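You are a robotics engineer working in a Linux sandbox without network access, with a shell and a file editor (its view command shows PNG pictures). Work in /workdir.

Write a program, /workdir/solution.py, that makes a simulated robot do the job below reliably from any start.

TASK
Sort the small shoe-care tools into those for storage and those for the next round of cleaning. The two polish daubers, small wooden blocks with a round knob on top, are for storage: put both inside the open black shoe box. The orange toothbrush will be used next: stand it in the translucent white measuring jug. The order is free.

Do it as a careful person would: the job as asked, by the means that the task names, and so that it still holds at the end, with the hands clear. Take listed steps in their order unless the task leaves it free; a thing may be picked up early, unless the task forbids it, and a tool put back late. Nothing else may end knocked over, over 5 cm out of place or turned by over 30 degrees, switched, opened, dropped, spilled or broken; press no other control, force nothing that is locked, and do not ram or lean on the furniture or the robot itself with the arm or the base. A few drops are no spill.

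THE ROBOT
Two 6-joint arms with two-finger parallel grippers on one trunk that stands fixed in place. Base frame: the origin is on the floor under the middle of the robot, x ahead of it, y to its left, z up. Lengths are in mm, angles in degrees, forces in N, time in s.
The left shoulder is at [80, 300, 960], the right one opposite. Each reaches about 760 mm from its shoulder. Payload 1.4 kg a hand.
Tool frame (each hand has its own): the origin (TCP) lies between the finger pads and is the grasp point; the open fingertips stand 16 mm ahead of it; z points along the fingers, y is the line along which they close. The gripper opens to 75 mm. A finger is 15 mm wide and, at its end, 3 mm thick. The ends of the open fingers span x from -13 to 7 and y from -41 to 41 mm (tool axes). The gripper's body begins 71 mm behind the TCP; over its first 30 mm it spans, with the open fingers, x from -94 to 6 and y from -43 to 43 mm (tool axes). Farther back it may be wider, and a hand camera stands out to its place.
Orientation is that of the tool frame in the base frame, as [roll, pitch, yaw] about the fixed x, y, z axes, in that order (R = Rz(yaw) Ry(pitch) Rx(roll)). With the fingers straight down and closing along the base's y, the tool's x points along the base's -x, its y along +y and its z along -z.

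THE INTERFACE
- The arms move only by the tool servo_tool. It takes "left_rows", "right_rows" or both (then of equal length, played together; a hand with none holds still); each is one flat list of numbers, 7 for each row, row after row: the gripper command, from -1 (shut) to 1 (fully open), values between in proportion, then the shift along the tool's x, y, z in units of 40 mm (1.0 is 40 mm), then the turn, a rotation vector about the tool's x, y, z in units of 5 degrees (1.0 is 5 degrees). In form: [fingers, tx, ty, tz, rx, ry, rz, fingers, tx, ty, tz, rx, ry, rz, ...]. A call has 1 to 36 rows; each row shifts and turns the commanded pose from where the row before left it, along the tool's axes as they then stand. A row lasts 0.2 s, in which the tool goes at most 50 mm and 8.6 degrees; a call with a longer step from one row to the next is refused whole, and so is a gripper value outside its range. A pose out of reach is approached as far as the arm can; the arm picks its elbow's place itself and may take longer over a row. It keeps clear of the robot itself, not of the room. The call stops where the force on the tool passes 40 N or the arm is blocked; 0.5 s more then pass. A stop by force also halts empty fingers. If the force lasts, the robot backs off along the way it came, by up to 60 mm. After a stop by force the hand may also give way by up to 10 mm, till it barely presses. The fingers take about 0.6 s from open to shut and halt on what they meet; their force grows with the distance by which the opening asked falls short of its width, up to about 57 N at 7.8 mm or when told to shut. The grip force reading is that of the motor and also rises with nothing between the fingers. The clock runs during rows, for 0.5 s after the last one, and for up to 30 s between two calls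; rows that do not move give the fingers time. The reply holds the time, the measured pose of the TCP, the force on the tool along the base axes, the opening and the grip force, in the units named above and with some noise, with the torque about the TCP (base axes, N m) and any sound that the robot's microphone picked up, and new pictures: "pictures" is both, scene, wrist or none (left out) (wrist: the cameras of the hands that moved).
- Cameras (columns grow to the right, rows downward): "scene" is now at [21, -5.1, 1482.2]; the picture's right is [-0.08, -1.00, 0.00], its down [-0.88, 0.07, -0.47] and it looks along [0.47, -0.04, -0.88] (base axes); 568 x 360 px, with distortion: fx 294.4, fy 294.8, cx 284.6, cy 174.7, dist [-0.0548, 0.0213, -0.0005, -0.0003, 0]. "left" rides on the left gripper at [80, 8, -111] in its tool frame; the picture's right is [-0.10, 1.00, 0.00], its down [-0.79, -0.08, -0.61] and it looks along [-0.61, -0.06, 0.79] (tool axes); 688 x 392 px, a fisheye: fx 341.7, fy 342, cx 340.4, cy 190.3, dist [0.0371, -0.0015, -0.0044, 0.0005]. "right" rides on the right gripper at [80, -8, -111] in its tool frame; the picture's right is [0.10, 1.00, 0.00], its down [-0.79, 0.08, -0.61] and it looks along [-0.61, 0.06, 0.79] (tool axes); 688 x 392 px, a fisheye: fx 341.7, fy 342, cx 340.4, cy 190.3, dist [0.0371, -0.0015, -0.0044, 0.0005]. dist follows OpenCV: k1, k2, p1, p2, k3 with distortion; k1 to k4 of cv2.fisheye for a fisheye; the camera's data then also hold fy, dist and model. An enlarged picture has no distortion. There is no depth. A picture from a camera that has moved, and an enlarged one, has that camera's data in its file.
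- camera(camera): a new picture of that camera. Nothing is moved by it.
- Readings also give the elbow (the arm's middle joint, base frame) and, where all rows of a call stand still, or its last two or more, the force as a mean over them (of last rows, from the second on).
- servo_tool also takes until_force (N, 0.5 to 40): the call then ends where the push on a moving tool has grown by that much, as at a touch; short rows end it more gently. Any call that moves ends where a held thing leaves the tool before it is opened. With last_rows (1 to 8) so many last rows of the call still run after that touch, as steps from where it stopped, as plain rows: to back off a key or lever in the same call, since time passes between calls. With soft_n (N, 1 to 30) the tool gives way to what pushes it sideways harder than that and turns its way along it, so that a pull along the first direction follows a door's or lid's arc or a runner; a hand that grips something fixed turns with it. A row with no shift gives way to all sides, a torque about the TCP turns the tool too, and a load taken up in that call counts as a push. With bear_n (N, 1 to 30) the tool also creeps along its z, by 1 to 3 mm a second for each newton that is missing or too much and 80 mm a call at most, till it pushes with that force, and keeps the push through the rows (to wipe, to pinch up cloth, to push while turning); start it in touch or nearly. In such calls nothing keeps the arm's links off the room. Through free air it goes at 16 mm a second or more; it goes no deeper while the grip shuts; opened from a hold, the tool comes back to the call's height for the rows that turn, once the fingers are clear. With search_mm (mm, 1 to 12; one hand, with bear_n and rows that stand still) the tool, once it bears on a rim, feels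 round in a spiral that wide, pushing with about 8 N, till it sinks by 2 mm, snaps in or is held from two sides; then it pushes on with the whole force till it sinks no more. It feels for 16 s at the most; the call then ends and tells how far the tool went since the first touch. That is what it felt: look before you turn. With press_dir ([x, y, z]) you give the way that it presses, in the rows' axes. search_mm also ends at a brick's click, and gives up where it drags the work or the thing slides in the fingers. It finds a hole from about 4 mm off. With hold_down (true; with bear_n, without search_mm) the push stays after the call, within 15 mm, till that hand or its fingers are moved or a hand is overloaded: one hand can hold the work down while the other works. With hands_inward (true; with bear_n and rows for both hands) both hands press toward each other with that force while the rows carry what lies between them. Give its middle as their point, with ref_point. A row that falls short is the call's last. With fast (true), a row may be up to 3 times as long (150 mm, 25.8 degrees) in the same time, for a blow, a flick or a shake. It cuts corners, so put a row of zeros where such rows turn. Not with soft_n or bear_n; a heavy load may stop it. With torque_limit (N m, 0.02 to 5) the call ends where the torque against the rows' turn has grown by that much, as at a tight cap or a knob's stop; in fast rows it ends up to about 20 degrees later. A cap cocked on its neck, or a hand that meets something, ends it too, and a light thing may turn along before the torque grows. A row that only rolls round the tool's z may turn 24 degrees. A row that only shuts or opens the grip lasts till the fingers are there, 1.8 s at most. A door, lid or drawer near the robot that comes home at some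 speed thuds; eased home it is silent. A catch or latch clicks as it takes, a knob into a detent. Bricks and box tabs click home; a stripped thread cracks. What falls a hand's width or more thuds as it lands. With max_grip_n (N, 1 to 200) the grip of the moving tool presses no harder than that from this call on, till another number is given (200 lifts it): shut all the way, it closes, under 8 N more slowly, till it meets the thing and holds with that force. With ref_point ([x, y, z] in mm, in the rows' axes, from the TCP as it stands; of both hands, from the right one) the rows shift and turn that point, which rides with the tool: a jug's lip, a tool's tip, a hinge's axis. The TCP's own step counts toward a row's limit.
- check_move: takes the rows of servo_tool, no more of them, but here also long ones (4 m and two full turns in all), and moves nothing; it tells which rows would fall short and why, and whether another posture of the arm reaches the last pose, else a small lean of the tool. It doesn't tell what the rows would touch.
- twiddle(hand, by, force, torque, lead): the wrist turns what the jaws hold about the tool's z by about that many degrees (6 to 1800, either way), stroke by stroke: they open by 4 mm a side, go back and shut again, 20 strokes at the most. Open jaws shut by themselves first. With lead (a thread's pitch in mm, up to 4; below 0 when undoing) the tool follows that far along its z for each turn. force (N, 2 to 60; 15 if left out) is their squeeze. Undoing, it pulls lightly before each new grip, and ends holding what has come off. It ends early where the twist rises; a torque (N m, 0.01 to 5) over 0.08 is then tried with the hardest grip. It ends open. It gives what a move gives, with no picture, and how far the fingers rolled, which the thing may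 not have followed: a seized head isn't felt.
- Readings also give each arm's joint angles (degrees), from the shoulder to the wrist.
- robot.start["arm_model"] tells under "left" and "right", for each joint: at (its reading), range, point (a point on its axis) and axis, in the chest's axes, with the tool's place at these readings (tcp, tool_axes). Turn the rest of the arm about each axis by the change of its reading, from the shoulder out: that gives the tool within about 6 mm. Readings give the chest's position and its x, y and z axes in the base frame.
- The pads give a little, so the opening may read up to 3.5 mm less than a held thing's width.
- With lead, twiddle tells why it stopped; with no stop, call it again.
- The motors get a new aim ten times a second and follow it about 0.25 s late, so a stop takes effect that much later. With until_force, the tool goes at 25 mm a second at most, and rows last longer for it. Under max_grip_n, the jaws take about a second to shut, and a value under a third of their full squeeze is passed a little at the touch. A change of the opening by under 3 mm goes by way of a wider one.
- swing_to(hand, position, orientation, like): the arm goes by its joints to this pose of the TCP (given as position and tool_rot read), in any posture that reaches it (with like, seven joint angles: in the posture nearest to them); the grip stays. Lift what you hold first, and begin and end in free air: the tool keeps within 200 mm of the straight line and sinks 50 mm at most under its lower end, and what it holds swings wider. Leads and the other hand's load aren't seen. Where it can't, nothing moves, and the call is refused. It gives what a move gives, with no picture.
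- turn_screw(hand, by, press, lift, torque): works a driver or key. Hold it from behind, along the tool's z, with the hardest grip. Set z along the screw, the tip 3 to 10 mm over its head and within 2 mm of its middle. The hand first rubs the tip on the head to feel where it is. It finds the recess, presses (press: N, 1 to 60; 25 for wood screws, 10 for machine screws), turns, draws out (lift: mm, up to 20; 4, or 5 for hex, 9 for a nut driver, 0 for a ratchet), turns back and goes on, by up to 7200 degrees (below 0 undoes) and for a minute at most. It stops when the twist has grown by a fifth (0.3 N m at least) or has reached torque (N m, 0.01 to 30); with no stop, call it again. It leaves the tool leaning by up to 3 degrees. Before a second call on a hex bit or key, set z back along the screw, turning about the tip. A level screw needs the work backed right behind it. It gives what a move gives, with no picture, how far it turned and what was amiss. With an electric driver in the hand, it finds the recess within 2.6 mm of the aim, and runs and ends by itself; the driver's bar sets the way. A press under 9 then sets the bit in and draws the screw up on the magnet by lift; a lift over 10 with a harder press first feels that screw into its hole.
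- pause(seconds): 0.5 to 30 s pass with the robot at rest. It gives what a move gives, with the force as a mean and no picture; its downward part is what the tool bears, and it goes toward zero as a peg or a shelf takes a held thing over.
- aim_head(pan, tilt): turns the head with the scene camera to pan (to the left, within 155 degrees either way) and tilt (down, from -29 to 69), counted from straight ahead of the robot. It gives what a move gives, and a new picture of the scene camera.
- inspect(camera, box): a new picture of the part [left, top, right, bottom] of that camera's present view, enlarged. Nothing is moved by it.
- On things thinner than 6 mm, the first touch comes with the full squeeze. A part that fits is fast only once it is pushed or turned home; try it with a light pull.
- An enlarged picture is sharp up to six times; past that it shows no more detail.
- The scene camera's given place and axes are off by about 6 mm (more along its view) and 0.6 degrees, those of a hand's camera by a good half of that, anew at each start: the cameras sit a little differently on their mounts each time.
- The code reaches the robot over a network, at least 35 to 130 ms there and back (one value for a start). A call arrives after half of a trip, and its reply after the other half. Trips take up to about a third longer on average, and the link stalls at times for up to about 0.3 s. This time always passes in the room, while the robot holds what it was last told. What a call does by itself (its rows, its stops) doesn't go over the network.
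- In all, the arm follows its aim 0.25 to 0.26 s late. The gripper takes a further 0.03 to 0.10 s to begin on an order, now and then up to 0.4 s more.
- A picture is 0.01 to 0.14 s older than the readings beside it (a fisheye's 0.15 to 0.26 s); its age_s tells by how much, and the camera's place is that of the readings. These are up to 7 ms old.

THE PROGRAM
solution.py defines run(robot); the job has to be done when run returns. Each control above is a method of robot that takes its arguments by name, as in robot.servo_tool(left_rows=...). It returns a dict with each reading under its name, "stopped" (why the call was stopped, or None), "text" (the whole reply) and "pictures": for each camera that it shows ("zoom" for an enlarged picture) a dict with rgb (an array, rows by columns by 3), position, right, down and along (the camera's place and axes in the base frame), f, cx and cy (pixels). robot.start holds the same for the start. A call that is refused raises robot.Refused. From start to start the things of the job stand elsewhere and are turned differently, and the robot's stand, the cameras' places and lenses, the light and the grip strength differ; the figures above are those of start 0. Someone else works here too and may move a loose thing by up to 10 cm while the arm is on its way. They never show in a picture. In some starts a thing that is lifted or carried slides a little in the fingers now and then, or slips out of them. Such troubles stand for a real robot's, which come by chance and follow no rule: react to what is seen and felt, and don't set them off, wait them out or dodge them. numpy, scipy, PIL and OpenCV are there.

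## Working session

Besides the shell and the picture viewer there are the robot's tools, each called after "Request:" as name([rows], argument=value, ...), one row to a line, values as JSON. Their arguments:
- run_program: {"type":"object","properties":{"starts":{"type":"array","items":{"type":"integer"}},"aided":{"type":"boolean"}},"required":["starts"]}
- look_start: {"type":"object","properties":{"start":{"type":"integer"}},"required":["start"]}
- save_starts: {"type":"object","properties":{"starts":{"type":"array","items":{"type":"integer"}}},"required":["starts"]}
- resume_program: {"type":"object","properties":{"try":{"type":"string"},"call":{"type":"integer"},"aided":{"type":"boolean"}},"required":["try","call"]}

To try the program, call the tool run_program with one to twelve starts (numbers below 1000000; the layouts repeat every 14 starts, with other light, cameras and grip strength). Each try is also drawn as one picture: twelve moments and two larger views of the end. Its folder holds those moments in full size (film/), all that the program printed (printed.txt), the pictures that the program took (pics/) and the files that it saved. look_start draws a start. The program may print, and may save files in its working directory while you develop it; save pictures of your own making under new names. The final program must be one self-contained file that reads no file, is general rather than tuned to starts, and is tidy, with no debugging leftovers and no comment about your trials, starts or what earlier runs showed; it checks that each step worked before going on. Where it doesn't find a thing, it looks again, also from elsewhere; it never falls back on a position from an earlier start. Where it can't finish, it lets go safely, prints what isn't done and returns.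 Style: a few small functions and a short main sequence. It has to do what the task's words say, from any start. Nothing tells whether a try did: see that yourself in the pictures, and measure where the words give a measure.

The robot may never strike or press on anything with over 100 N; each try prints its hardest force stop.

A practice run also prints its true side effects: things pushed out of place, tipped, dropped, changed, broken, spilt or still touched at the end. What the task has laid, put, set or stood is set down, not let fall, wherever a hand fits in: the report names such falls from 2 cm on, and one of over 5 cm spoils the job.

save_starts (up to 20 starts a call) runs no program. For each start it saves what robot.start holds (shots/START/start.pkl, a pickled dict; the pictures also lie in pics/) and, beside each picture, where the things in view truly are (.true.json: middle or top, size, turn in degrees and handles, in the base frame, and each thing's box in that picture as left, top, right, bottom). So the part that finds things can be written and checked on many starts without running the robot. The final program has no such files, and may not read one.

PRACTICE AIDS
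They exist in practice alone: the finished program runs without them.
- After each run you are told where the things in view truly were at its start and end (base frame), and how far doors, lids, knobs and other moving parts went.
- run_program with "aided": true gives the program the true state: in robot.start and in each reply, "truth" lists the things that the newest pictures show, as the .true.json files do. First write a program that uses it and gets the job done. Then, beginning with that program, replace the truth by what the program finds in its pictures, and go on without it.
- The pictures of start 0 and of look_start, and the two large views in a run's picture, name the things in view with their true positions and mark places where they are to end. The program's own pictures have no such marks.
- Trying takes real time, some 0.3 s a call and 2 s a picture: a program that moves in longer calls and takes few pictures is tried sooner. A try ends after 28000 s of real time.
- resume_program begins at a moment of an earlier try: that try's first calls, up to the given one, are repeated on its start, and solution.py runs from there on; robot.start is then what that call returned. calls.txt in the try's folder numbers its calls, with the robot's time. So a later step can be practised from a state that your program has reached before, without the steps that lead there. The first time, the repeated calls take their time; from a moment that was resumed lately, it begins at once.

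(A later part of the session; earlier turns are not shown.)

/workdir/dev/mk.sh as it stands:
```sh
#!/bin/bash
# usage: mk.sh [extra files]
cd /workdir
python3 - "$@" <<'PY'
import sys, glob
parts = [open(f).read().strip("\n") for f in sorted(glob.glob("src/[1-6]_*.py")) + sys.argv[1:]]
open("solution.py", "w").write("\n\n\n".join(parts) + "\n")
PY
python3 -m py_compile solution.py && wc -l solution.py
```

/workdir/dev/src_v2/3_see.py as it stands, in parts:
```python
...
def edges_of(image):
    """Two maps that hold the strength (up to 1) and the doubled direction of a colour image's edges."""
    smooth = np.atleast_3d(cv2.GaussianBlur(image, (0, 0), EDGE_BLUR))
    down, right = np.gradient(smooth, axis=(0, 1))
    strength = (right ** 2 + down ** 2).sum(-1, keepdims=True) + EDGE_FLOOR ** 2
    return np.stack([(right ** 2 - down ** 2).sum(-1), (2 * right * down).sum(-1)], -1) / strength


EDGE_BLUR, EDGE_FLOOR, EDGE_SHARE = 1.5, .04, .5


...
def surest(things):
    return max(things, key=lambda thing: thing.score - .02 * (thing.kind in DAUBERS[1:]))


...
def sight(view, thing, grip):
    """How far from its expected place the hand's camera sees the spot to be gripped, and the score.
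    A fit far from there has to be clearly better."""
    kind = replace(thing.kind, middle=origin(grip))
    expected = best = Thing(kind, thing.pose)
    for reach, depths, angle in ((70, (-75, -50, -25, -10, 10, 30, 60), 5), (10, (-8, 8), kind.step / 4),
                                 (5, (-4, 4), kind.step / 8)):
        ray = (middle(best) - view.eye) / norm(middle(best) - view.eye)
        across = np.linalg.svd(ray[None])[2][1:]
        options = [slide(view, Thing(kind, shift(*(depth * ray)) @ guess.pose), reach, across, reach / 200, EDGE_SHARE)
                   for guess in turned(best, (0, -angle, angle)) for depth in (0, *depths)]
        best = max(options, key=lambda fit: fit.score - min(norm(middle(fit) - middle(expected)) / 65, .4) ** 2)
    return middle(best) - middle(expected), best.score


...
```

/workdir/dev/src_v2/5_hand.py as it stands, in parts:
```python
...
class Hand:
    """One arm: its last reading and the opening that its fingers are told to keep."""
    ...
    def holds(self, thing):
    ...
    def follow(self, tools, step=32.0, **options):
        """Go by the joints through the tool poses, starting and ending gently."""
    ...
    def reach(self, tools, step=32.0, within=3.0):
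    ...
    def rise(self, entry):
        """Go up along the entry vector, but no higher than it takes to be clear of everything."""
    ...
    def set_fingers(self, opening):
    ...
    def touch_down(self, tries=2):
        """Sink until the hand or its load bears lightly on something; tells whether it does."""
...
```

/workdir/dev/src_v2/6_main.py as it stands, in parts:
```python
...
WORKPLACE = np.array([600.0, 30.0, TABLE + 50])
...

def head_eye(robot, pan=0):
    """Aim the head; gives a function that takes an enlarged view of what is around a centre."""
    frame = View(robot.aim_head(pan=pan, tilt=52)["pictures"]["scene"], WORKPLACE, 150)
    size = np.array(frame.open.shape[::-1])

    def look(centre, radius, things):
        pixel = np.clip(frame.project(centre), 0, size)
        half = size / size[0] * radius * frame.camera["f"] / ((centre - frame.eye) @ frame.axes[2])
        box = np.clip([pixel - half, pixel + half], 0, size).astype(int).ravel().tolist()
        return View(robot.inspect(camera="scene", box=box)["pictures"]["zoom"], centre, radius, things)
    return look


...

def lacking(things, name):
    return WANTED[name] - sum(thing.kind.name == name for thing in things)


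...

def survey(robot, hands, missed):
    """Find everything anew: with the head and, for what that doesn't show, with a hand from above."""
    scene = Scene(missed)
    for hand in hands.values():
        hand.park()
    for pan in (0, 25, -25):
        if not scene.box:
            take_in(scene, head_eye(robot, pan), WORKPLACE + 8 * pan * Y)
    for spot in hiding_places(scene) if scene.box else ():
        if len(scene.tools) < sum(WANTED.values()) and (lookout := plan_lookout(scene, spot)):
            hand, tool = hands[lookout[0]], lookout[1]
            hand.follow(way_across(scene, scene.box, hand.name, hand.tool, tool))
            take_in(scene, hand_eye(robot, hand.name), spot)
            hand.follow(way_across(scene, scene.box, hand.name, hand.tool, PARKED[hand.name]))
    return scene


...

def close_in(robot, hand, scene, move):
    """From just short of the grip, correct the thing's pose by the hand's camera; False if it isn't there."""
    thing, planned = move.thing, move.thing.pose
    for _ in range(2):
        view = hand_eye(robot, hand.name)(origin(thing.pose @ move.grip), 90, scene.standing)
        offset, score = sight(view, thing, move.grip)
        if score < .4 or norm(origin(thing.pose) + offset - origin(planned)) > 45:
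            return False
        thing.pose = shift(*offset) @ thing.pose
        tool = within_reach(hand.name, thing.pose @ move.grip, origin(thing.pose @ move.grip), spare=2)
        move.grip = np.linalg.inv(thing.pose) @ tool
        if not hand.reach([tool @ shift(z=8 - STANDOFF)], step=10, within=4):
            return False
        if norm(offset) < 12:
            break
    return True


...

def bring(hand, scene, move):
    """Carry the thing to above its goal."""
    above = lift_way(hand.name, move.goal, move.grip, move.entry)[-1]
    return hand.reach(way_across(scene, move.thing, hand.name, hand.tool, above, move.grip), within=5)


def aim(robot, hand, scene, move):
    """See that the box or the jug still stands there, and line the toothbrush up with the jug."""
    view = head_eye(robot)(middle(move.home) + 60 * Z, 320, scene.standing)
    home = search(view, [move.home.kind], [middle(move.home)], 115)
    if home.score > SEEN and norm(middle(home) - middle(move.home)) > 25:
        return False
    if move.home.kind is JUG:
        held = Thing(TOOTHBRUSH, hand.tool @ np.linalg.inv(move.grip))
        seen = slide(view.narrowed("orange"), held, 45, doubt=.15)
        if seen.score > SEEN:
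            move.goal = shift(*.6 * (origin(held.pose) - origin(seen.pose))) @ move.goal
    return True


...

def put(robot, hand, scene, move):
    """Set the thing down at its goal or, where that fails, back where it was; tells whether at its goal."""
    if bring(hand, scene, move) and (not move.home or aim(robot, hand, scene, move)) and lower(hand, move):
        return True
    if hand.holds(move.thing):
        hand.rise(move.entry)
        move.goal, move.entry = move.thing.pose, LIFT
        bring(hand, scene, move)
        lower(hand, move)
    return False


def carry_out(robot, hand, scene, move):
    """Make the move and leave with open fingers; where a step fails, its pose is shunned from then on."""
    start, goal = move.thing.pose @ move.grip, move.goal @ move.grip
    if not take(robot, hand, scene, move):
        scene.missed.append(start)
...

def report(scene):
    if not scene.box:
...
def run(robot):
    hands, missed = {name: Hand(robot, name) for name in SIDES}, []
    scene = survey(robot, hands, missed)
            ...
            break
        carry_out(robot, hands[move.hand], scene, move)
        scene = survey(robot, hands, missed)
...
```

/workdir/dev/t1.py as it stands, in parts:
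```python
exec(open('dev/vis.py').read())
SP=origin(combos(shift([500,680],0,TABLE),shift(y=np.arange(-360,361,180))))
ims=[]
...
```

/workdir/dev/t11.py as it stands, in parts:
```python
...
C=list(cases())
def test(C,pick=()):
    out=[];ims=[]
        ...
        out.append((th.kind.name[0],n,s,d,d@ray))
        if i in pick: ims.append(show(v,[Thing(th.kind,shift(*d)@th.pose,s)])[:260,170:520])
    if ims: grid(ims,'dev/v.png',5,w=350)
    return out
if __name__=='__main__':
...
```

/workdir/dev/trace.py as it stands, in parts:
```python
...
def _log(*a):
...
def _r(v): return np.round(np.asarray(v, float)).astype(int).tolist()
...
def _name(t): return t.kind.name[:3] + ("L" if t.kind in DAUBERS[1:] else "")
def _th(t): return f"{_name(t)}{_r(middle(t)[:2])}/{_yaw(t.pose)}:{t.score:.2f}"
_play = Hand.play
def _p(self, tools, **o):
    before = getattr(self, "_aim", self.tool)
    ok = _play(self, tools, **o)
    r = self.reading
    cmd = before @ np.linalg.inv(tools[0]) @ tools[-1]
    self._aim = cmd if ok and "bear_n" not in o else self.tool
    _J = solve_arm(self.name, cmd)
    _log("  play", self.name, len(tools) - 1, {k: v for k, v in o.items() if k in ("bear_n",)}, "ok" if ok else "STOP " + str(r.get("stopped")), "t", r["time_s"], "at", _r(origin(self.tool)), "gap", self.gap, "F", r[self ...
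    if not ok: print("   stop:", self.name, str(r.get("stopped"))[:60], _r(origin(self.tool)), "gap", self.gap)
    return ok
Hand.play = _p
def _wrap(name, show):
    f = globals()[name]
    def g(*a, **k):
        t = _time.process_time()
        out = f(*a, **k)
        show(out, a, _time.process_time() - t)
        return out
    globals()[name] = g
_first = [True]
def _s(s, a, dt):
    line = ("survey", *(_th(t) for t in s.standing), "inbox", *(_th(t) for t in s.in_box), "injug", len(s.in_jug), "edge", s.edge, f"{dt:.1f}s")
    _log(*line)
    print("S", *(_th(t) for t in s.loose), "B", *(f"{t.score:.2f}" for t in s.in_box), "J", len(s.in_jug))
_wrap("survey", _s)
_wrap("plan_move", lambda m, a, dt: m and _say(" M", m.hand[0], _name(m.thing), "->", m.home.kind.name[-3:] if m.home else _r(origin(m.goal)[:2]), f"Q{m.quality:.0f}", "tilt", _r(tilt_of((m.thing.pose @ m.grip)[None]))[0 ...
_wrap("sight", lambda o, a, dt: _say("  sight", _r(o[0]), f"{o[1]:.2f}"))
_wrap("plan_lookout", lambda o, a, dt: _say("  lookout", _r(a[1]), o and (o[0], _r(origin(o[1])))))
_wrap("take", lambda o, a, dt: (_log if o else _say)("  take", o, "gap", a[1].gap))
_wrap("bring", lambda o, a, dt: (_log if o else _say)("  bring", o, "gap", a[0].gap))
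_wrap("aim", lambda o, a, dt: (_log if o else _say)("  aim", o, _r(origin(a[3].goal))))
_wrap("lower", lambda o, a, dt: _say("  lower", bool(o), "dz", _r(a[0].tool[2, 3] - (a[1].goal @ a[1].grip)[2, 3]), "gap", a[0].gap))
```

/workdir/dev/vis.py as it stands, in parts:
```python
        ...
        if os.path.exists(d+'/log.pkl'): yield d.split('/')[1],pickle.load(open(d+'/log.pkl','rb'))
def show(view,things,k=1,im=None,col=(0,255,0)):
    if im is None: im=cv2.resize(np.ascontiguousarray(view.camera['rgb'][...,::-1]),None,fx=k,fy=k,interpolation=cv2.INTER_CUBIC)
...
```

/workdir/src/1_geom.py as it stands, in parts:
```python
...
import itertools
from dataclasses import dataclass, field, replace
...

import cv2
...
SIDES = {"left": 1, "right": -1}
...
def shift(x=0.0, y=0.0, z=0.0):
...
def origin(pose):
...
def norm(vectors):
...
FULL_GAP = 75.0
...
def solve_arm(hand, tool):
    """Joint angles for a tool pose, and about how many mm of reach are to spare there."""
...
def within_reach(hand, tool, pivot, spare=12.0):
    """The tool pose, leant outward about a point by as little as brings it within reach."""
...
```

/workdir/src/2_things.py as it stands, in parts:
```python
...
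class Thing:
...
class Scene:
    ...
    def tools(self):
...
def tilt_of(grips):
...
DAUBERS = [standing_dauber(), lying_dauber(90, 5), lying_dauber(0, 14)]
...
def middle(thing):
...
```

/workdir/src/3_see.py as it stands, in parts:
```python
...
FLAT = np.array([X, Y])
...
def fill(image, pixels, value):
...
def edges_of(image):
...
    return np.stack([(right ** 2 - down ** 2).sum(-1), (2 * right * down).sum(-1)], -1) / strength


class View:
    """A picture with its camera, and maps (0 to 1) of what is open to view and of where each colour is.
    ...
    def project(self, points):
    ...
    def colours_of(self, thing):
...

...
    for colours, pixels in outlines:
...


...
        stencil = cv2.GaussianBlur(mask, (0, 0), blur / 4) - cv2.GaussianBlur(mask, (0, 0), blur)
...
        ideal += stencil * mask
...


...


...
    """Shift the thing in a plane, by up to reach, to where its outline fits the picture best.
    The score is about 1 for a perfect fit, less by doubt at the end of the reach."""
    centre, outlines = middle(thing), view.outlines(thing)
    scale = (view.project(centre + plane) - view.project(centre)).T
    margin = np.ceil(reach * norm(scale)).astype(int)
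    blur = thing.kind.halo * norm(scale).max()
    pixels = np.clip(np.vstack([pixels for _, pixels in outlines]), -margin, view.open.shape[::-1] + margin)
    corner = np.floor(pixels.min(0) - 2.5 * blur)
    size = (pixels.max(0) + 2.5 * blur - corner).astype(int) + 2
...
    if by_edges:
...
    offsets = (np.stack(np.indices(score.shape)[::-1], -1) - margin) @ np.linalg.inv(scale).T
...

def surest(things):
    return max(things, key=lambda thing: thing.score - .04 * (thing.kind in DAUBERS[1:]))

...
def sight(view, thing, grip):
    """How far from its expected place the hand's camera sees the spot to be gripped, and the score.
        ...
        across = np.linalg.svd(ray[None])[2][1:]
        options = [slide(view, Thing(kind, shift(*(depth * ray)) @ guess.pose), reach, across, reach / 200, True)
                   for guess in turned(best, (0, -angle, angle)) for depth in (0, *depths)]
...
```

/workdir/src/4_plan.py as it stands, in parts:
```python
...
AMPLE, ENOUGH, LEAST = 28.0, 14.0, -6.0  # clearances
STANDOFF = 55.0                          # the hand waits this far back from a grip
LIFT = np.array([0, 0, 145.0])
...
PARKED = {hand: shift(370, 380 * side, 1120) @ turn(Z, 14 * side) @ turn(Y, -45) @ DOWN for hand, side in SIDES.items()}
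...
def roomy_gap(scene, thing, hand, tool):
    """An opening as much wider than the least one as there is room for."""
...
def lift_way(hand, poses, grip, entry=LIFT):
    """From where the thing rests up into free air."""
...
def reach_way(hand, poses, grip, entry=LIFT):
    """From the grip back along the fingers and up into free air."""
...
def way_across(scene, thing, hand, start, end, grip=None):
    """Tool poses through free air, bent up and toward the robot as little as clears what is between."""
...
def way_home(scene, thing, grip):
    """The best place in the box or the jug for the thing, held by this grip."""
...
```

```bash
cd /workdir && python3 - <<'EOF'
s=open('src/3_see.py').read()
s=s.replace('''    """Two maps that hold the strength (up to 1) and the doubled direction of a colour image's edges."""
    smooth = np.atleast_3d(cv2.GaussianBlur(image, (0, 0), EDGE_BLUR))
    down, right = np.gradient(smooth, axis=(0, 1))
    strength = (right ** 2 + down ** 2).sum(-1, keepdims=True) + EDGE_FLOOR ** 2
    return np.stack([(right ** 2 - down ** 2).sum(-1), (2 * right * down).sum(-1)], -1) / strength


EDGE_BLUR, EDGE_FLOOR, EDGE_SHARE = 1.5, .04, .5
''','''    """An image's edges as vectors of length up to 1 at twice their angle, so that either side may be the brighter."""
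    down, right = np.gradient(np.atleast_3d(cv2.GaussianBlur(image, (0, 0), 1.5)), axis=(0, 1))
    strength = (right ** 2 + down ** 2).sum(-1, keepdims=True) + .04 ** 2
    return np.stack([(right ** 2 - down ** 2).sum(-1), (2 * right * down).sum(-1)], -1) / strength
''')
a=s.index('def slide('); b=s.index('def surest')
s=s[:a]+'''def draw(outlines, size, shade):
    image = np.zeros(size[::-1], np.float32)
    for colours, pixels in outlines:
        fill(image, pixels, shade(colours))
    return image


def colour_match(view, colours, outlines, size, blur, window):
    """For each shift of the outlines in the window, how well each colour fills them and ends at them."""
    seen, agreement, ideal = window(view.open), 0, 0
    for colour in colours:
        mask = draw(outlines, size, lambda own: float(colour in own))
        stencil = cv2.GaussianBlur(mask, (0, 0), blur / 4) - cv2.GaussianBlur(mask, (0, 0), blur)
        agreement += cv2.matchTemplate(window(view.colours[colour]) * seen, stencil, cv2.TM_CCORR)
        ideal += stencil * mask
    return agreement / (.7 * cv2.matchTemplate(seen, ideal, cv2.TM_CCORR) + .3 * ideal.sum() + 1e-6)


def edge_match(view, outlines, size, window):
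    """The like for the picture's edges, which also show against a background of the thing's colour."""
    shades = sorted({colours for colours, _ in outlines}, key=len)
    stencil = edges_of(draw(outlines, size, lambda own: 1 + shades.index(own) / 3))
    return cv2.matchTemplate(window(view.edges), stencil, cv2.TM_CCORR) / (.75 * (stencil ** 2).sum() + 1e-6)


def slide(view, thing, reach, plane=FLAT, doubt=0.0, by_edges=False):
    """Shift the thing in a plane, by up to reach, to where its outline fits the picture best.
    The score is about 1 for a perfect fit, less by doubt at the end of the reach."""
    centre, outlines = middle(thing), view.outlines(thing)
    scale = (view.project(centre + plane) - view.project(centre)).T
    margin = np.ceil(reach * norm(scale)).astype(int)
    blur = thing.kind.halo * norm(scale).max()
    pixels = np.clip(np.vstack([pixels for _, pixels in outlines]), -margin, view.open.shape[::-1] + margin)
    corner = np.floor(pixels.min(0) - 2.5 * blur)
    size = (pixels.max(0) + 2.5 * blur - corner).astype(int) + 2
    outlines = [(colours, pixels - corner) for colours, pixels in outlines]
    window = partial(crop, corner=corner - margin, size=size + 2 * margin)
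    score = colour_match(view, view.colours_of(thing), outlines, size, blur, window)
    if by_edges:
        score = (score + edge_match(view, outlines, size, window)) / 2
    offsets = (np.stack(np.indices(score.shape)[::-1], -1) - margin) @ np.linalg.inv(scale).T
    far = (offsets ** 2).sum(-1) / reach ** 2
    score = np.where(far <= 1, score - doubt * far, -1)
    best = np.unravel_index(score.argmax(), score.shape)
    return Thing(thing.kind, shift(*(offsets[best] @ plane)) @ thing.pose, score[best])


'''+s[b:]
s=s.replace("reach, across, reach / 200, EDGE_SHARE)","reach, across, reach / 200, True)")
s=s.replace("thing.score - .02 * (thing.kind in DAUBERS[1:])","thing.score - .04 * (thing.kind in DAUBERS[1:])")
open('src/3_see.py','w').write(s)
s=open('src/1_geom.py').read()
s=s.replace("from dataclasses import dataclass, field, replace\n","from dataclasses import dataclass, field, replace\nfrom functools import partial\n")
open('src/1_geom.py','w').write(s)
s=open('dev/vis.py').read()
s=s.replace("def draw(view","def show(view")
open('dev/vis.py','w').write(s)
s=open('dev/t11.py').read()
s=s.replace("def test(C,show=())","def test(C,pick=())").replace("if i in show: ims.append(draw(","if i in pick: ims.append(show(")
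s=s[:s.index("if __name__")]+'''if __name__=='__main__':
    R=test(C,range(20))
    for k in 'dt': print(*[f'{a[1]}: {a[2]:.2f} r{a[4]:.0f}' for a in R if a[0]==k],sep=' | ')
'''
open('dev/t11.py','w').write(s)
EOF
sed -i 's/\bdraw(v/show(v/g' dev/t1.py dev/t8.py; python3 dev/t11.py
```

```text
start105: 0.62 r10 | start105: 0.69 r18 | start105: 0.60 r-4 | start104: 0.59 r-6 | start104: 0.67 r-6 | 14: 1.00 r4 | 14: 0.96 r10 | 15: 0.85 r-0 | 15: 1.03 r0 | 16: 0.70 r10 | 16: 0.94 r10 | 17: 0.71 r10 | 17: 0.44 r6 | 20: 0.87 r10 | 20: 0.71 r4 | 20: 0.90 r0 | 22: 0.88 r4 | 22: 0.32 r4 | 22: 0.20 r-0 | 22: 0.92 r6 | 23: 0.80 r10 | 23: 1.00 r6 | 24: 0.77 r-10 | 24: 0.82 r-6 | 25: 0.74 r4 | 25: 0.93 r4 | 26: 0.51 r4 | 26: 0.95 r6 | 27: 0.95 r6 | 27: 1.01 r6 | 32: 0.48 r4 | 32: 1.01 r-0
14: 0.58 r-65 | 14: 0.92 r6 | 14: 0.99 r6 | 15: 0.82 r-2 | 16: 0.99 r12 | 17: 0.93 r2 | 17: 0.98 r4 | 20: 1.02 r6 | 20: 0.99 r6 | 22: 0.63 r-66 | 22: 0.97 r10 | 22: 0.96 r4 | 23: 0.98 r-0 | 24: 0.76 r-6 | 24: 1.01 r-4 | 25: 0.90 r-49 | 25: 0.78 r-2 | 26: 0.92 r10 | 27: 0.92 r0 | 32: 0.93 r4 | 32: 1.03 r2 | 32: 1.00 r4
```

```bash
cd /workdir && python3 - <<'EOF'
s=open('src/6_main.py').read()
a=s.index('def head_eye'); b=s.index('def lacking')
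s=s[:a]+'''class Head:
    """The head camera, with the offset that brings what it sees into line with the arms."""

    def __init__(self, robot):
        self.robot, self.offset = robot, np.zeros(3)

    def eye(self, pan=0):
        """Aim the head; gives a function that takes an enlarged view of what is around a centre."""
        frame = View(self.robot.aim_head(pan=pan, tilt=52)["pictures"]["scene"], WORKPLACE, 150)
        size = np.array(frame.open.shape[::-1])

        def look(centre, radius, things):
            pixel = np.clip(frame.project(centre - self.offset), 0, size)
            half = size / size[0] * radius * frame.camera["f"] / ((centre - frame.eye) @ frame.axes[2])
            box = np.clip([pixel - half, pixel + half], 0, size).astype(int).ravel().tolist()
            picture = self.robot.inspect(camera="scene", box=box)["pictures"]["zoom"]
            return View({**picture, "position": picture["position"] + self.offset}, centre, radius, things)
        return look


def hand_eye(hand):
    """The like for a picture of the hand's camera."""
    return partial(View, hand.robot.camera(camera=hand.name)["pictures"][hand.name])


'''+s[b:]
s=s.replace("def survey(robot, hands, missed):","def survey(head, hands, missed):")
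s=s.replace("head_eye(robot, pan)","head.eye(pan)").replace("hand_eye(robot, hand.name)","hand_eye(hand)")
a=s.index('def close_in'); b=s.index('def bring')
s=s[:a]+'''def close_in(hand, scene, move):
    """From just short of the grip, correct the thing's pose by the hand's camera; False if it isn't there."""
    thing, planned = move.thing, move.thing.pose
    for _ in range(2):
        view = hand_eye(hand)(origin(thing.pose @ move.grip), 90, scene.standing)
        offset, score = sight(view, thing, move.grip)
        if score < .45 or norm(origin(thing.pose) + offset - origin(planned)) > 55:
            return False
        thing.pose = shift(*offset) @ thing.pose
        tool = thing.pose @ move.grip
        short = within_reach(hand.name, tool @ shift(z=8 - STANDOFF), origin(tool), spare=6)
        tool = within_reach(hand.name, short @ shift(z=STANDOFF - 8), origin(tool), spare=6)
        move.grip = np.linalg.inv(thing.pose) @ tool
        if not hand.reach([tool @ shift(z=8 - STANDOFF)], step=10, within=4):
            return False
        if norm(offset) < 12:
            break
    return True


def take(hand, scene, move):
    """Grip the thing and lift it; tells whether it is in the hand. What lies flat is gripped from the table up."""
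    thing, flat = move.thing, move.thing.kind is not DAUBERS[0]
    way = reach_way(hand.name, thing.pose, move.grip)
    hand.opening = thing.kind.gap if flat else roomy_gap(scene, thing, hand.name, way[0])
    if not (hand.reach(way_across(scene, thing, hand.name, hand.tool, way[-1]), within=8)
            and hand.reach(way[-2:0:-1], step=20, within=4)
            and close_in(hand, scene, move)
            and hand.reach([shift(z=14 if flat else 1) @ thing.pose @ move.grip], step=10)
            and (not flat or hand.touch_down(tries=1))):
        return False
    hand.set_fingers(0)
    least, most = thing.kind.width
    return least < hand.gap < most and hand.follow(lift_way(hand.name, thing.pose, move.grip)[1:], step=20)


def realign(head, scene, move, miss):
    """Where the head missed the thing's place, it will have missed the others' in much the same way."""
    step = np.clip(.6 * miss, -20, 20) * (X + Y)
    head.offset = head.offset + step
    for other in [scene.box, scene.jug] + scene.tools:
        if other is not move.thing:
            other.pose = shift(*step) @ other.pose
    if move.home and (better := way_home(scene, move.thing, move.grip)).quality > LEAST:
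        move.goal, move.entry = better.goal, better.entry


'''+s[b:]
s=s.replace("def aim(robot, hand, scene, move):","def aim(head, hand, scene, move):").replace("head_eye(robot)(","head.eye()(")
s=s.replace("def put(robot, hand, scene, move):","def put(head, hand, scene, move):").replace("aim(robot, hand, scene, move) and","aim(head, hand, scene, move) and")
s=s.replace("(not move.home or aim(robot, hand, scene, move))","(not move.home or aim(head, hand, scene, move))")
a=s.index('def carry_out'); b=s.index('def report')
s=s[:a]+'''def carry_out(head, hand, scene, move):
    """Make the move and leave with open fingers; where a step fails, its pose is shunned from then on."""
    seen, start = move.thing.pose, move.thing.pose @ move.grip
    if take(hand, scene, move):
        realign(head, scene, move, origin(move.thing.pose) - origin(seen))
        goal = move.goal @ move.grip
        if not put(head, hand, scene, move):
            scene.missed.append(goal)
    else:
        scene.missed.append(start)
        move.entry = LIFT
        if hand.holds(move.thing):
            hand.touch_down(tries=4)
    hand.set_fingers(max(roomy_gap(scene, move.thing, hand.name, hand.tool), min(hand.gap + 15, FULL_GAP)))
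    hand.rise(move.entry)
    hand.follow(way_across(scene, move.thing, hand.name, hand.tool, PARKED[hand.name]))


'''+s[b:]
s=s.replace("    hands, missed = {name: Hand(robot, name) for name in SIDES}, []","    head, hands, missed = Head(robot), {name: Hand(robot, name) for name in SIDES}, []")
s=s.replace("survey(robot, hands, missed)","survey(head, hands, missed)").replace("carry_out(robot, hands[move.hand]","carry_out(head, hands[move.hand]")
open('src/6_main.py','w').write(s)

s=open('dev/trace.py').read()
a=s.index('_play = Hand.play')
s=s[:a]+'''_play = Hand.play
def _p(self, tools, **o):
    ok = _play(self, tools, **o)
    r = self.reading
    _log("  ", self.name[0], len(tools) - 1, "bear" if "bear_n" in o else "", "" if ok else "STOP " + str(r.get("stopped"))[15:90], "t", r["time_s"], "at", _r(origin(self.tool)), "gap", self.gap, "F", _r(r[self.name + "_ft_force"]),
         *(("want", _r(origin(tools[-1])), "sp", _r(solve_arm(self.name, tools[-1])[1])) if tools[-1][2, 3] else ()), r["text"].split("time_s")[0][:200].replace("\\n", " ") if ok else "")
    if not ok: print("   stop:", self.name[0], "bear" if "bear_n" in o else "", str(r.get("stopped")).split("): ")[-1][:30], _r(origin(self.tool)), "gap", self.gap)
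    return ok
Hand.play = _p
def _wrap(name, show):
    f = globals()[name]
    def g(*a, **k):
        out = f(*a, **k)
        show(out, a)
        return out
    globals()[name] = g
def _s(s, a):
    _log("survey", *(_th(t) for t in s.standing), "inbox", *(_th(t) for t in s.in_box), "injug", len(s.in_jug), "edge", s.edge, "offset", _r(a[0].offset))
    if len(s.tools) != 3 or any(t.kind in DAUBERS[1:] for t in s.tools): print("S", *(_th(t) for t in s.loose), "B", *(_th(t) for t in s.in_box), "J", len(s.in_jug))
_wrap("survey", _s)
def _m(m, a):
    if m:
        _log(" M", m.hand[0], _name(m.thing), "->", m.home.kind.name[-3:] if m.home else _r(origin(m.goal)[:2]), f"Q{m.quality:.0f}", "tilt", _r(tilt_of((m.thing.pose @ m.grip)[None]))[0], "aslant", round((m.thing.pose @ m.grip)[2, 1], 2))
        print(f"{m.hand[0]}{_name(m.thing)[0]}{'' if m.home else '*'}{m.quality:.0f}", end=" ")
_wrap("plan_move", _m)
_wrap("sight", lambda o, a: (_log if o[1] > .6 and norm(o[0]) < 35 else _say)("  sight", _r(o[0]), f"{o[1]:.2f}"))
_wrap("plan_lookout", lambda o, a: _log("  lookout", _r(a[1]), o and (o[0], _r(origin(o[1])))))
def _t(o, a):
    (_log if o else _say)("  take", o, "gap", a[0].gap)
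    if o and a[2].thing.kind is not DAUBERS[0]: a[0].robot.camera(camera=a[0].name)
_wrap("take", _t)
_wrap("bring", lambda o, a: (_log if o else _say)("  bring", o, "gap", a[0].gap))
_wrap("aim", lambda o, a: (_log if o else _say)("  aim", o, _r(origin(a[3].goal))))
def _l(o, a):
    dz = _r(a[0].tool[2, 3] - (a[1].goal @ a[1].grip)[2, 3])
    (_log if o and abs(dz) < 20 else _say)("  lower", bool(o), "dz", dz, "gap", a[0].gap)
_wrap("lower", _l)
'''
open('dev/trace.py','w').write(s)
EOF
grep -n "robot" src/6_main.py; dev/mk.sh dev/trace.py
```

```text
13:    def __init__(self, robot):
14:        self.robot, self.offset = robot, np.zeros(3)
18:        frame = View(self.robot.aim_head(pan=pan, tilt=52)["pictures"]["scene"], WORKPLACE, 150)
25:            picture = self.robot.inspect(camera="scene", box=box)["pictures"]["zoom"]
32:    return partial(View, hand.robot.camera(camera=hand.name)["pictures"][hand.name])
211:def run(robot):
212:    head, hands, missed = Head(robot), {name: Hand(robot, name) for name in SIDES}, []
1148 solution.py
```

Request:
run_program(starts=[114,115,116,117,118,119,120,121,122,123,124,125])

```text
start 114: the program ran to its end; ended at 162 s after 90 calls; force stops 0; side effects: none; picture: runs/013_start114/film.png
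truly, at the start (base frame, mm): black polish dauber middle [501.0, 69.0, 790.0], turned 166.0 degrees; shoe box middle [593.0, 280.0, 808.0], turned 80.0 degrees; brown polish dauber middle [705.0, -9.0, 790.0], turned -170.0 degrees; toothbrush middle [586.0, -97.0, 758.0], turned 162.0 degrees; measuring jug middle [523.0, -284.0, 822.0], turned 141.0 degrees; wooden shoe brush middle [765.0, -285.0, 767.0], turned -32.0 degrees; front box flap middle [730.0, 535.0, 954.0], turned to 0.1 degrees (shut -245.0, open 0.0); scrubber handle middle [761.0, -121.0, 803.0], turned to 14.9 degrees (shut 0.0, open 80.0); box lid middle [560.0, 670.0, 768.0], turned -90.0 degrees
truly, at the end (base frame, mm): black polish dauber middle [539.0, 259.0, 794.0], turned -77.0 degrees; shoe box middle [593.0, 280.0, 808.0], turned 80.0 degrees; brown polish dauber middle [630.0, 302.0, 794.0], turned -111.0 degrees; toothbrush middle [540.0, -297.0, 835.0], turned -63.0 degrees; measuring jug middle [523.0, -284.0, 822.0], turned 141.0 degrees; front box flap middle [730.0, 535.0, 954.0], turned to 0.1 degrees (shut -245.0, open 0.0)
truly, parts that move: front box flap turns from -245 (shut) to 0 (open) degrees: 0.1 at the start, 0.1 to 0.1 on the way, 0.1 at the end; scrubber handle turns from 0 (shut) to 80 (open) degrees: 14.9 at the start, 14.9 to 14.9 on the way, 14.9 at the end; right box flap turns from -255 (shut) to 0 (open) degrees: 0.1 at the start, 0.1 to 0.1 on the way, 0.1 at the end
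ld14 ld24 S too[588, -100]/161:0.98 B dau[643, 306]/-13:0.81 dauL[569, 269]/29:0.68 J 0
rt15 S B dau[647, 307]/-27:0.81 dauL[574, 266]/39:0.71 J 1
Done: both daubers are in the box and the toothbrush stands in the jug.

start 115: the program ran to its end; ended at 213 s after 118 calls; force stops 0; side effects: none; picture: runs/013_start115/film.png
truly, at the start (base frame, mm): black polish dauber middle [560.0, 116.0, 790.0], turned -59.0 degrees; shoe box middle [565.0, 282.0, 808.0], turned -1.0 degrees; brown polish dauber middle [664.0, 122.0, 790.0], turned -35.0 degrees; toothbrush middle [615.0, -18.0, 758.0], turned 1.0 degrees; measuring jug middle [482.0, -236.0, 822.0], turned 126.0 degrees; wooden shoe brush middle [715.0, -235.0, 767.0], turned -32.0 degrees; scrubber handle middle [711.0, -71.0, 803.0], turned to 14.9 degrees (shut 0.0, open 80.0); front box flap middle [680.0, 585.0, 954.0], turned to 0.1 degrees (shut -245.0, open 0.0); white scrubber middle [778.0, -105.0, 778.0], turned -27.0 degrees; scrubber pad middle [771.0, -101.0, 759.0]; box lid middle [510.0, 720.0, 768.0], turned -90.0 degrees
truly, at the end (base frame, mm): black polish dauber middle [503.0, 287.0, 794.0], turned -103.0 degrees; shoe box middle [565.0, 282.0, 808.0], turned -1.0 degrees; brown polish dauber middle [625.0, 302.0, 794.0], turned -49.0 degrees; toothbrush middle [514.0, -240.0, 839.0], turned 7.0 degrees; measuring jug middle [491.0, -235.0, 822.0], turned 126.0 degrees; front box flap middle [680.0, 585.0, 954.0], turned to 0.1 degrees (shut -245.0, open 0.0)
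truly, parts that move: scrubber handle turns from 0 (shut) to 80 (open) degrees: 14.9 at the start, 14.9 to 14.9 on the way, 14.9 at the end; front box flap turns from -245 (shut) to 0 (open) degrees: 0.1 at the start, 0.1 to 0.1 on the way, 0.1 at the end; right box flap turns from -255 (shut) to 0 (open) degrees: 0.1 at the start, 0.1 to 0.1 on the way, 0.1 at the end
ld24   sight [10, -9, -10] 0.54
ld24 lt*14 rt15 Done: both daubers are in the box and the toothbrush stands in the jug.

start 116: the program ran to its end; ended at 176 s after 91 calls; force stops 0; side effects: none; picture: runs/013_start116/film.png
truly, at the start (base frame, mm): black polish dauber middle [471.0, 78.0, 790.0], turned 126.0 degrees; shoe box middle [473.0, 325.0, 808.0], turned -94.0 degrees; brown polish dauber middle [637.0, 167.0, 790.0], turned -88.0 degrees; toothbrush middle [470.0, -29.0, 758.0], turned 153.0 degrees; measuring jug middle [470.0, -252.0, 822.0], turned 13.0 degrees; front box flap middle [680.0, 535.0, 954.0], turned to 0.1 degrees (shut -245.0, open 0.0); box lid middle [510.0, 670.0, 768.0], turned -90.0 degrees; charging lead plug middle [795.0, 331.0, 753.0], turned 165.0 degrees; wooden shoe brush middle [715.0, -285.0, 767.0], turned -32.0 degrees
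truly, at the end (base frame, mm): black polish dauber middle [477.0, 350.0, 794.0], turned 161.0 degrees; shoe box middle [473.0, 325.0, 808.0], turned -94.0 degrees; brown polish dauber middle [477.0, 279.0, 794.0], turned 162.0 degrees; toothbrush middle [460.0, -267.0, 838.0], turned -82.0 degrees; measuring jug middle [470.0, -252.0, 822.0], turned 13.0 degrees; front box flap middle [680.0, 535.0, 954.0], turned to 0.1 degrees (shut -245.0, open 0.0)
truly, parts that move: front box flap turns from -245 (shut) to 0 (open) degrees: 0.1 at the start, 0.1 to 0.1 on the way, 0.1 at the end; right box flap turns from -255 (shut) to 0 (open) degrees: 0.1 at the start, 0.1 to 0.1 on the way, 0.1 at the end; scrubber handle turns from 0 (shut) to 80 (open) degrees: 14.9 at the start, 14.9 to 14.9 on the way, 14.9 at the end
ld22 ld27 rt25 Done: both daubers are in the box and the toothbrush stands in the jug.

start 117: the program ran to its end; ended at 302 s after 152 calls; force stops 0; side effects: none; picture: runs/013_start117/film.png
truly, at the start (base frame, mm): black polish dauber middle [534.0, 20.0, 790.0], turned -6.0 degrees; shoe box middle [592.0, 226.0, 808.0], turned -6.0 degrees; brown polish dauber middle [695.0, 71.0, 790.0], turned 52.0 degrees; toothbrush middle [516.0, -33.0, 758.0], turned 6.0 degrees; measuring jug middle [566.0, -191.0, 822.0], turned 65.0 degrees; wooden shoe brush middle [765.0, -285.0, 767.0], turned -32.0 degrees; front box flap middle [730.0, 535.0, 954.0], turned to 0.1 degrees (shut -245.0, open 0.0); scrubber handle middle [761.0, -121.0, 803.0], turned to 14.9 degrees (shut 0.0, open 80.0); box lid middle [560.0, 670.0, 768.0], turned -90.0 degrees
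truly, at the end (base frame, mm): black polish dauber middle [613.0, 218.0, 794.0], turned -21.0 degrees; shoe box middle [592.0, 226.0, 808.0], turned -6.0 degrees; brown polish dauber middle [684.0, 207.0, 794.0], turned 27.0 degrees; toothbrush middle [570.0, -198.0, 841.0], turned 25.0 degrees; measuring jug middle [555.0, -192.0, 822.0], turned 81.0 degrees; front box flap middle [730.0, 535.0, 954.0], turned to 0.1 degrees (shut -245.0, open 0.0)
truly, parts that move: front box flap turns from -245 (shut) to 0 (open) degrees: 0.1 at the start, 0.1 to 0.1 on the way, 0.1 at the end; scrubber handle turns from 0 (shut) to 80 (open) degrees: 14.9 at the start, 14.9 to 14.9 on the way, 14.9 at the end; right box flap turns from -255 (shut) to 0 (open) degrees: 0.1 at the start, 0.1 to 0.1 on the way, 0.1 at the end
ld26 rt*12 rt15   sight [-14, -6, 3] 0.17
  take False gap 36.2
ld8 lt*2 rt24 Done: both daubers are in the box and the toothbrush stands in the jug.

start 118: the program ran to its end; ended at 294 s after 150 calls; force stops 0; side effects: none; picture: runs/013_start118/film.png
truly, at the start (base frame, mm): black polish dauber middle [444.0, 24.0, 790.0], turned -87.0 degrees; shoe box middle [567.0, 227.0, 808.0], turned 89.0 degrees; brown polish dauber middle [651.0, 26.0, 790.0], turned 21.0 degrees; toothbrush middle [560.0, -90.0, 758.0], turned -19.0 degrees; measuring jug middle [521.0, -251.0, 822.0], turned 33.0 degrees; wooden shoe brush middle [715.0, -335.0, 767.0], turned -32.0 degrees; front box flap middle [680.0, 485.0, 954.0], turned to 0.1 degrees (shut -245.0, open 0.0); scrubber handle middle [711.0, -171.0, 803.0], turned to 14.9 degrees (shut 0.0, open 80.0); box lid middle [510.0, 620.0, 768.0], turned -90.0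 degrees; white scrubber middle [778.0, -205.0, 778.0], turned -27.0 degrees; scrubber pad middle [771.0, -201.0, 759.0]
truly, at the end (base frame, mm): black polish dauber middle [543.0, 230.0, 794.0], turned 14.0 degrees; shoe box middle [567.0, 227.0, 808.0], turned 89.0 degrees; brown polish dauber middle [571.0, 150.0, 794.0], turned -75.0 degrees; toothbrush middle [526.0, -253.0, 840.0], turned 40.0 degrees; measuring jug middle [521.0, -251.0, 822.0], turned 33.0 degrees; front box flap middle [680.0, 485.0, 954.0], turned to 0.1 degrees (shut -245.0, open 0.0); box lid middle [510.0, 620.0, 768.0], turned -90.0 degrees
truly, parts that move: front box flap turns from -245 (shut) to 0 (open) degrees: 0.1 at the start, 0.1 to 0.1 on the way, 0.1 at the end; scrubber handle turns from 0 (shut) to 80 (open) degrees: 14.9 at the start, 14.9 to 14.9 on the way, 14.9 at the end; right box flap turns from -255 (shut) to 0 (open) degrees: 0.1 at the start, 0.1 to 0.1 on the way, 0.1 at the end
ld27 rt*20   take False gap 0.0
rt*16 rt23 rd*15 ld26 Done: both daubers are in the box and the toothbrush stands in the jug.

start 119: the program ran to its end; ended at 238 s after 132 calls; force stops 0; side effects: none; picture: runs/013_start119/film.png
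truly, at the start (base frame, mm): black polish dauber middle [624.0, -47.0, 790.0], turned -54.0 degrees; shoe box middle [610.0, 240.0, 808.0], turned -90.0 degrees; brown polish dauber middle [683.0, 44.0, 790.0], turned 102.0 degrees; toothbrush middle [526.0, -87.0, 758.0], turned -73.0 degrees; measuring jug middle [581.0, -378.0, 822.0], turned -21.0 degrees; box lid middle [610.0, 620.0, 768.0], turned -90.0 degrees; front box flap middle [780.0, 485.0, 954.0], turned to 0.1 degrees (shut -245.0, open 0.0); wooden shoe brush middle [815.0, -335.0, 767.0], turned -32.0 degrees; scrubber handle middle [811.0, -171.0, 803.0], turned to 14.9 degrees (shut 0.0, open 80.0)
truly, at the end (base frame, mm): black polish dauber middle [625.0, 143.0, 794.0], turned -110.0 degrees; shoe box middle [610.0, 240.0, 808.0], turned -90.0 degrees; brown polish dauber middle [636.0, 293.0, 794.0], turned 108.0 degrees; toothbrush middle [571.0, -377.0, 835.0], turned -41.0 degrees; measuring jug middle [581.0, -378.0, 822.0], turned -21.0 degrees
truly, parts that move: front box flap turns from -245 (shut) to 0 (open) degrees: 0.1 at the start, 0.1 to 0.1 on the way, 0.1 at the end; scrubber handle turns from 0 (shut) to 80 (open) degrees: 14.9 at the start, 14.9 to 14.9 on the way, 14.9 at the end; right box flap turns from -255 (shut) to 0 (open) degrees: 0.1 at the start, 0.1 to 0.1 on the way, 0.1 at the end
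ld23 rt20 rd*4   sight [-14, 10, 18] 0.58
  lower True dz 21 gap 23.6
ld17 Done: both daubers are in the box and the toothbrush stands in the jug.

start 120: the program ran to its end; ended at 231 s after 118 calls; force stops 0; side effects: none; picture: runs/013_start120/film.png
truly, at the start (base frame, mm): black polish dauber middle [644.0, -36.0, 790.0], turned 156.0 degrees; shoe box middle [512.0, 261.0, 808.0], turned -91.0 degrees; brown polish dauber middle [664.0, 31.0, 790.0], turned 67.0 degrees; toothbrush middle [512.0, -102.0, 758.0], turned 26.0 degrees; measuring jug middle [518.0, -357.0, 822.0], turned -43.0 degrees; box lid middle [560.0, 620.0, 768.0], turned -90.0 degrees; front box flap middle [730.0, 485.0, 954.0], turned to 0.1 degrees (shut -245.0, open 0.0); wooden shoe brush middle [765.0, -335.0, 767.0], turned -32.0 degrees; scrubber handle middle [761.0, -171.0, 803.0], turned to 14.9 degrees (shut 0.0, open 80.0)
truly, at the end (base frame, mm): black polish dauber middle [506.0, 295.0, 794.0], turned -106.0 degrees; shoe box middle [512.0, 261.0, 808.0], turned -91.0 degrees; brown polish dauber middle [522.0, 191.0, 794.0], turned -15.0 degrees; toothbrush middle [518.0, -337.0, 839.0], turned 56.0 degrees; measuring jug middle [518.0, -357.0, 822.0], turned -43.0 degrees; front box flap middle [730.0, 485.0, 954.0], turned to 0.1 degrees (shut -245.0, open 0.0)
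truly, parts that move: front box flap turns from -245 (shut) to 0 (open) degrees: 0.1 at the start, 0.1 to 0.1 on the way, 0.1 at the end; scrubber handle turns from 0 (shut) to 80 (open) degrees: 14.9 at the start, 14.9 to 14.9 on the way, 14.9 at the end; right box flap turns from -255 (shut) to 0 (open) degrees: 0.1 at the start, 0.1 to 0.1 on the way, 0.1 at the end
ld14 ld24 rt*25 rt25 Done: both daubers are in the box and the toothbrush stands in the jug.

start 121: the program ran to its end; ended at 158 s after 85 calls; force stops 0; side effects: none; picture: runs/013_start121/film.png
truly, at the start (base frame, mm): black polish dauber middle [571.0, -10.0, 790.0], turned -91.0 degrees; shoe box middle [530.0, 310.0, 808.0], turned -76.0 degrees; brown polish dauber middle [646.0, 7.0, 790.0], turned 162.0 degrees; toothbrush middle [518.0, 19.0, 758.0], turned -91.0 degrees; measuring jug middle [524.0, -312.0, 822.0], turned -83.0 degrees; wooden shoe brush middle [715.0, -285.0, 767.0], turned -32.0 degrees; scrubber handle middle [711.0, -121.0, 803.0], turned to 14.9 degrees (shut 0.0, open 80.0); front box flap middle [680.0, 535.0, 954.0], turned to 0.1 degrees (shut -245.0, open 0.0); box lid middle [510.0, 670.0, 768.0], turned -90.0 degrees; white scrubber middle [778.0, -155.0, 778.0], turned -27.0 degrees; scrubber pad middle [771.0, -151.0, 759.0]; charging lead plug middle [795.0, 331.0, 753.0], turned 165.0 degrees
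truly, at the end (base frame, mm): black polish dauber middle [521.0, 366.0, 794.0], turned 45.0 degrees; shoe box middle [530.0, 310.0, 808.0], turned -76.0 degrees; brown polish dauber middle [550.0, 262.0, 794.0], turned 102.0 degrees; toothbrush middle [525.0, -302.0, 835.0], turned -83.0 degrees; measuring jug middle [524.0, -312.0, 822.0], turned -83.0 degrees; front box flap middle [680.0, 535.0, 954.0], turned to 0.1 degrees (shut -245.0, open 0.0)
truly, parts that move: scrubber handle turns from 0 (shut) to 80 (open) degrees: 14.9 at the start, 14.9 to 14.9 on the way, 14.9 at the end; front box flap turns from -245 (shut) to 0 (open) degrees: 0.1 at the start, 0.1 to 0.1 on the way, 0.1 at the end; right box flap turns from -255 (shut) to 0 (open) degrees: 0.1 at the start, 0.1 to 0.1 on the way, 0.1 at the end
ld20 ld26 rt21 Done: both daubers are in the box and the toothbrush stands in the jug.

start 122: the program ran to its end; ended at 209 s after 117 calls; force stops 0; side effects: none; picture: runs/013_start122/film.png
truly, at the start (base frame, mm): black polish dauber middle [579.0, 125.0, 790.0], turned -84.0 degrees; shoe box middle [560.0, 340.0, 808.0], turned -90.0 degrees; brown polish dauber middle [701.0, 137.0, 790.0], turned -11.0 degrees; toothbrush middle [561.0, 41.0, 758.0], turned -1.0 degrees; measuring jug middle [640.0, -79.0, 822.0], turned 3.0 degrees; wooden shoe brush middle [765.0, -235.0, 767.0], turned -32.0 degrees; scrubber handle middle [761.0, -71.0, 803.0], turned to 14.9 degrees (shut 0.0, open 80.0); front box flap middle [730.0, 585.0, 954.0], turned to 0.1 degrees (shut -245.0, open 0.0)
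truly, at the end (base frame, mm): black polish dauber middle [567.0, 433.0, 794.0], turned -45.0 degrees; shoe box middle [560.0, 340.0, 808.0], turned -90.0 degrees; brown polish dauber middle [570.0, 386.0, 794.0], turned 29.0 degrees; toothbrush middle [640.0, -83.0, 839.0], turned -38.0 degrees; measuring jug middle [640.0, -79.0, 822.0], turned 3.0 degrees; front box flap middle [730.0, 585.0, 954.0], turned to 0.1 degrees (shut -245.0, open 0.0)
truly, parts that move: scrubber handle turns from 0 (shut) to 80 (open) degrees: 14.9 at the start, 14.9 to 14.9 on the way, 14.9 at the end; front box flap turns from -245 (shut) to 0 (open) degrees: 0.1 at the start, 0.1 to 0.1 on the way, 0.1 at the end; right box flap turns from -255 (shut) to 0 (open) degrees: 0.1 at the start, 0.1 to 0.1 on the way, 0.1 at the end
ld24 lt*23 ld14 rt20 Done: both daubers are in the box and the toothbrush stands in the jug.

start 123: the program ran to its end; ended at 178 s after 99 calls; force stops 0; side effects: none; picture: runs/013_start123/film.png
truly, at the start (base frame, mm): black polish dauber middle [566.0, 12.0, 790.0], turned -155.0 degrees; shoe box middle [557.0, 267.0, 808.0], turned 67.0 degrees; brown polish dauber middle [649.0, -25.0, 790.0], turned -19.0 degrees; toothbrush middle [628.0, -101.0, 758.0], turned -166.0 degrees; measuring jug middle [558.0, -351.0, 822.0], turned -123.0 degrees; box lid middle [560.0, 620.0, 768.0], turned -90.0 degrees; front box flap middle [730.0, 485.0, 954.0], turned to 0.1 degrees (shut -245.0, open 0.0); wooden shoe brush middle [765.0, -335.0, 767.0], turned -32.0 degrees; scrubber handle middle [761.0, -171.0, 803.0], turned to 14.9 degrees (shut 0.0, open 80.0); white scrubber middle [828.0, -205.0, 778.0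], turned -27.0 degrees
truly, at the end (base frame, mm): black polish dauber middle [533.0, 215.0, 794.0], turned 102.0 degrees; shoe box middle [557.0, 267.0, 808.0], turned 67.0 degrees; brown polish dauber middle [575.0, 314.0, 794.0], turned 49.0 degrees; toothbrush middle [570.0, -354.0, 839.0], turned -78.0 degrees; measuring jug middle [558.0, -351.0, 822.0], turned -123.0 degrees; front box flap middle [730.0, 485.0, 954.0], turned to 0.1 degrees (shut -245.0, open 0.0)
truly, parts that move: front box flap turns from -245 (shut) to 0 (open) degrees: 0.1 at the start, 0.1 to 0.1 on the way, 0.1 at the end; scrubber handle turns from 0 (shut) to 80 (open) degrees: 14.9 at the start, 14.9 to 14.9 on the way, 14.9 at the end; right box flap turns from -255 (shut) to 0 (open) degrees: 0.1 at the start, 0.1 to 0.1 on the way, 0.1 at the end
ld20 ld26 rt15 Done: both daubers are in the box and the toothbrush stands in the jug.

start 124: the program ran to its end; ended at 199 s after 111 calls; force stops 0; side effects: none; picture: runs/013_start124/film.png
truly, at the start (base frame, mm): black polish dauber middle [617.0, 48.0, 790.0], turned -61.0 degrees; shoe box middle [593.0, 306.0, 808.0], turned 91.0 degrees; brown polish dauber middle [685.0, 73.0, 790.0], turned -152.0 degrees; toothbrush middle [711.0, -47.0, 758.0], turned -173.0 degrees; measuring jug middle [521.0, -281.0, 822.0], turned 166.0 degrees; wooden shoe brush middle [765.0, -285.0, 767.0], turned -32.0 degrees; scrubber handle middle [761.0, -121.0, 803.0], turned to 14.9 degrees (shut 0.0, open 80.0); front box flap middle [730.0, 535.0, 954.0], turned to 0.1 degrees (shut -245.0, open 0.0); box lid middle [560.0, 670.0, 768.0], turned -90.0 degrees
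truly, at the end (base frame, mm): black polish dauber middle [595.0, 298.0, 794.0], turned -31.0 degrees; shoe box middle [593.0, 306.0, 808.0], turned 91.0 degrees; brown polish dauber middle [556.0, 244.0, 794.0], turned -134.0 degrees; toothbrush middle [538.0, -302.0, 840.0], turned -84.0 degrees; measuring jug middle [521.0, -282.0, 822.0], turned 166.0 degrees; front box flap middle [730.0, 535.0, 954.0], turned to 0.1 degrees (shut -245.0, open 0.0)
truly, parts that move: scrubber handle turns from 0 (shut) to 80 (open) degrees: 14.9 at the start, 14.9 to 14.9 on the way, 14.9 at the end; front box flap turns from -245 (shut) to 0 (open) degrees: 0.1 at the start, 0.1 to 0.1 on the way, 0.1 at the end; right box flap turns from -255 (shut) to 0 (open) degrees: 0.1 at the start, 0.1 to 0.1 on the way, 0.1 at the end
ld23 rt15 ld*22 ld23 S B dau[611, 292]/45:0.75 dauL[588, 249]/18:0.81 J 1
Done: both daubers are in the box and the toothbrush stands in the jug.

start 125: the program ran to its end; ended at 169 s after 91 calls; force stops 0; side effects: none; picture: runs/013_start125/film.png
truly, at the start (base frame, mm): black polish dauber middle [510.0, -3.0, 790.0], turned 157.0 degrees; shoe box middle [503.0, 263.0, 808.0], turned 1.0 degrees; brown polish dauber middle [648.0, 49.0, 790.0], turned -53.0 degrees; toothbrush middle [510.0, -155.0, 758.0], turned -180.0 degrees; measuring jug middle [470.0, -372.0, 822.0], turned 96.0 degrees; front box flap middle [680.0, 485.0, 954.0], turned to 0.1 degrees (shut -245.0, open 0.0); box lid middle [510.0, 620.0, 768.0], turned -90.0 degrees; charging lead plug middle [795.0, 281.0, 753.0], turned 165.0 degrees; wooden shoe brush middle [715.0, -335.0, 767.0], turned -32.0 degrees; scrubber handle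 middle [711.0, -171.0, 803.0], turned to 14.9 degrees (shut 0.0, open 80.0)
truly, at the end (base frame, mm): black polish dauber middle [480.0, 270.0, 794.0], turned -122.0 degrees; shoe box middle [503.0, 263.0, 808.0], turned 1.0 degrees; brown polish dauber middle [563.0, 263.0, 794.0], turned -47.0 degrees; toothbrush middle [475.0, -369.0, 840.0], turned 104.0 degrees; measuring jug middle [470.0, -372.0, 822.0], turned 96.0 degrees; front box flap middle [680.0, 485.0, 954.0], turned to 0.1 degrees (shut -245.0, open 0.0); box lid middle [510.0, 620.0, 768.0], turned -90.0 degrees
truly, parts that move: front box flap turns from -245 (shut) to 0 (open) degrees: 0.1 at the start, 0.1 to 0.1 on the way, 0.1 at the end; scrubber handle turns from 0 (shut) to 80 (open) degrees: 14.9 at the start, 14.9 to 14.9 on the way, 14.9 at the end; right box flap turns from -255 (shut) to 0 (open) degrees: 0.1 at the start, 0.1 to 0.1 on the way, 0.1 at the end
ld25 ld27 rt15 Done: both daubers are in the box and the toothbrush stands in the jug.
```

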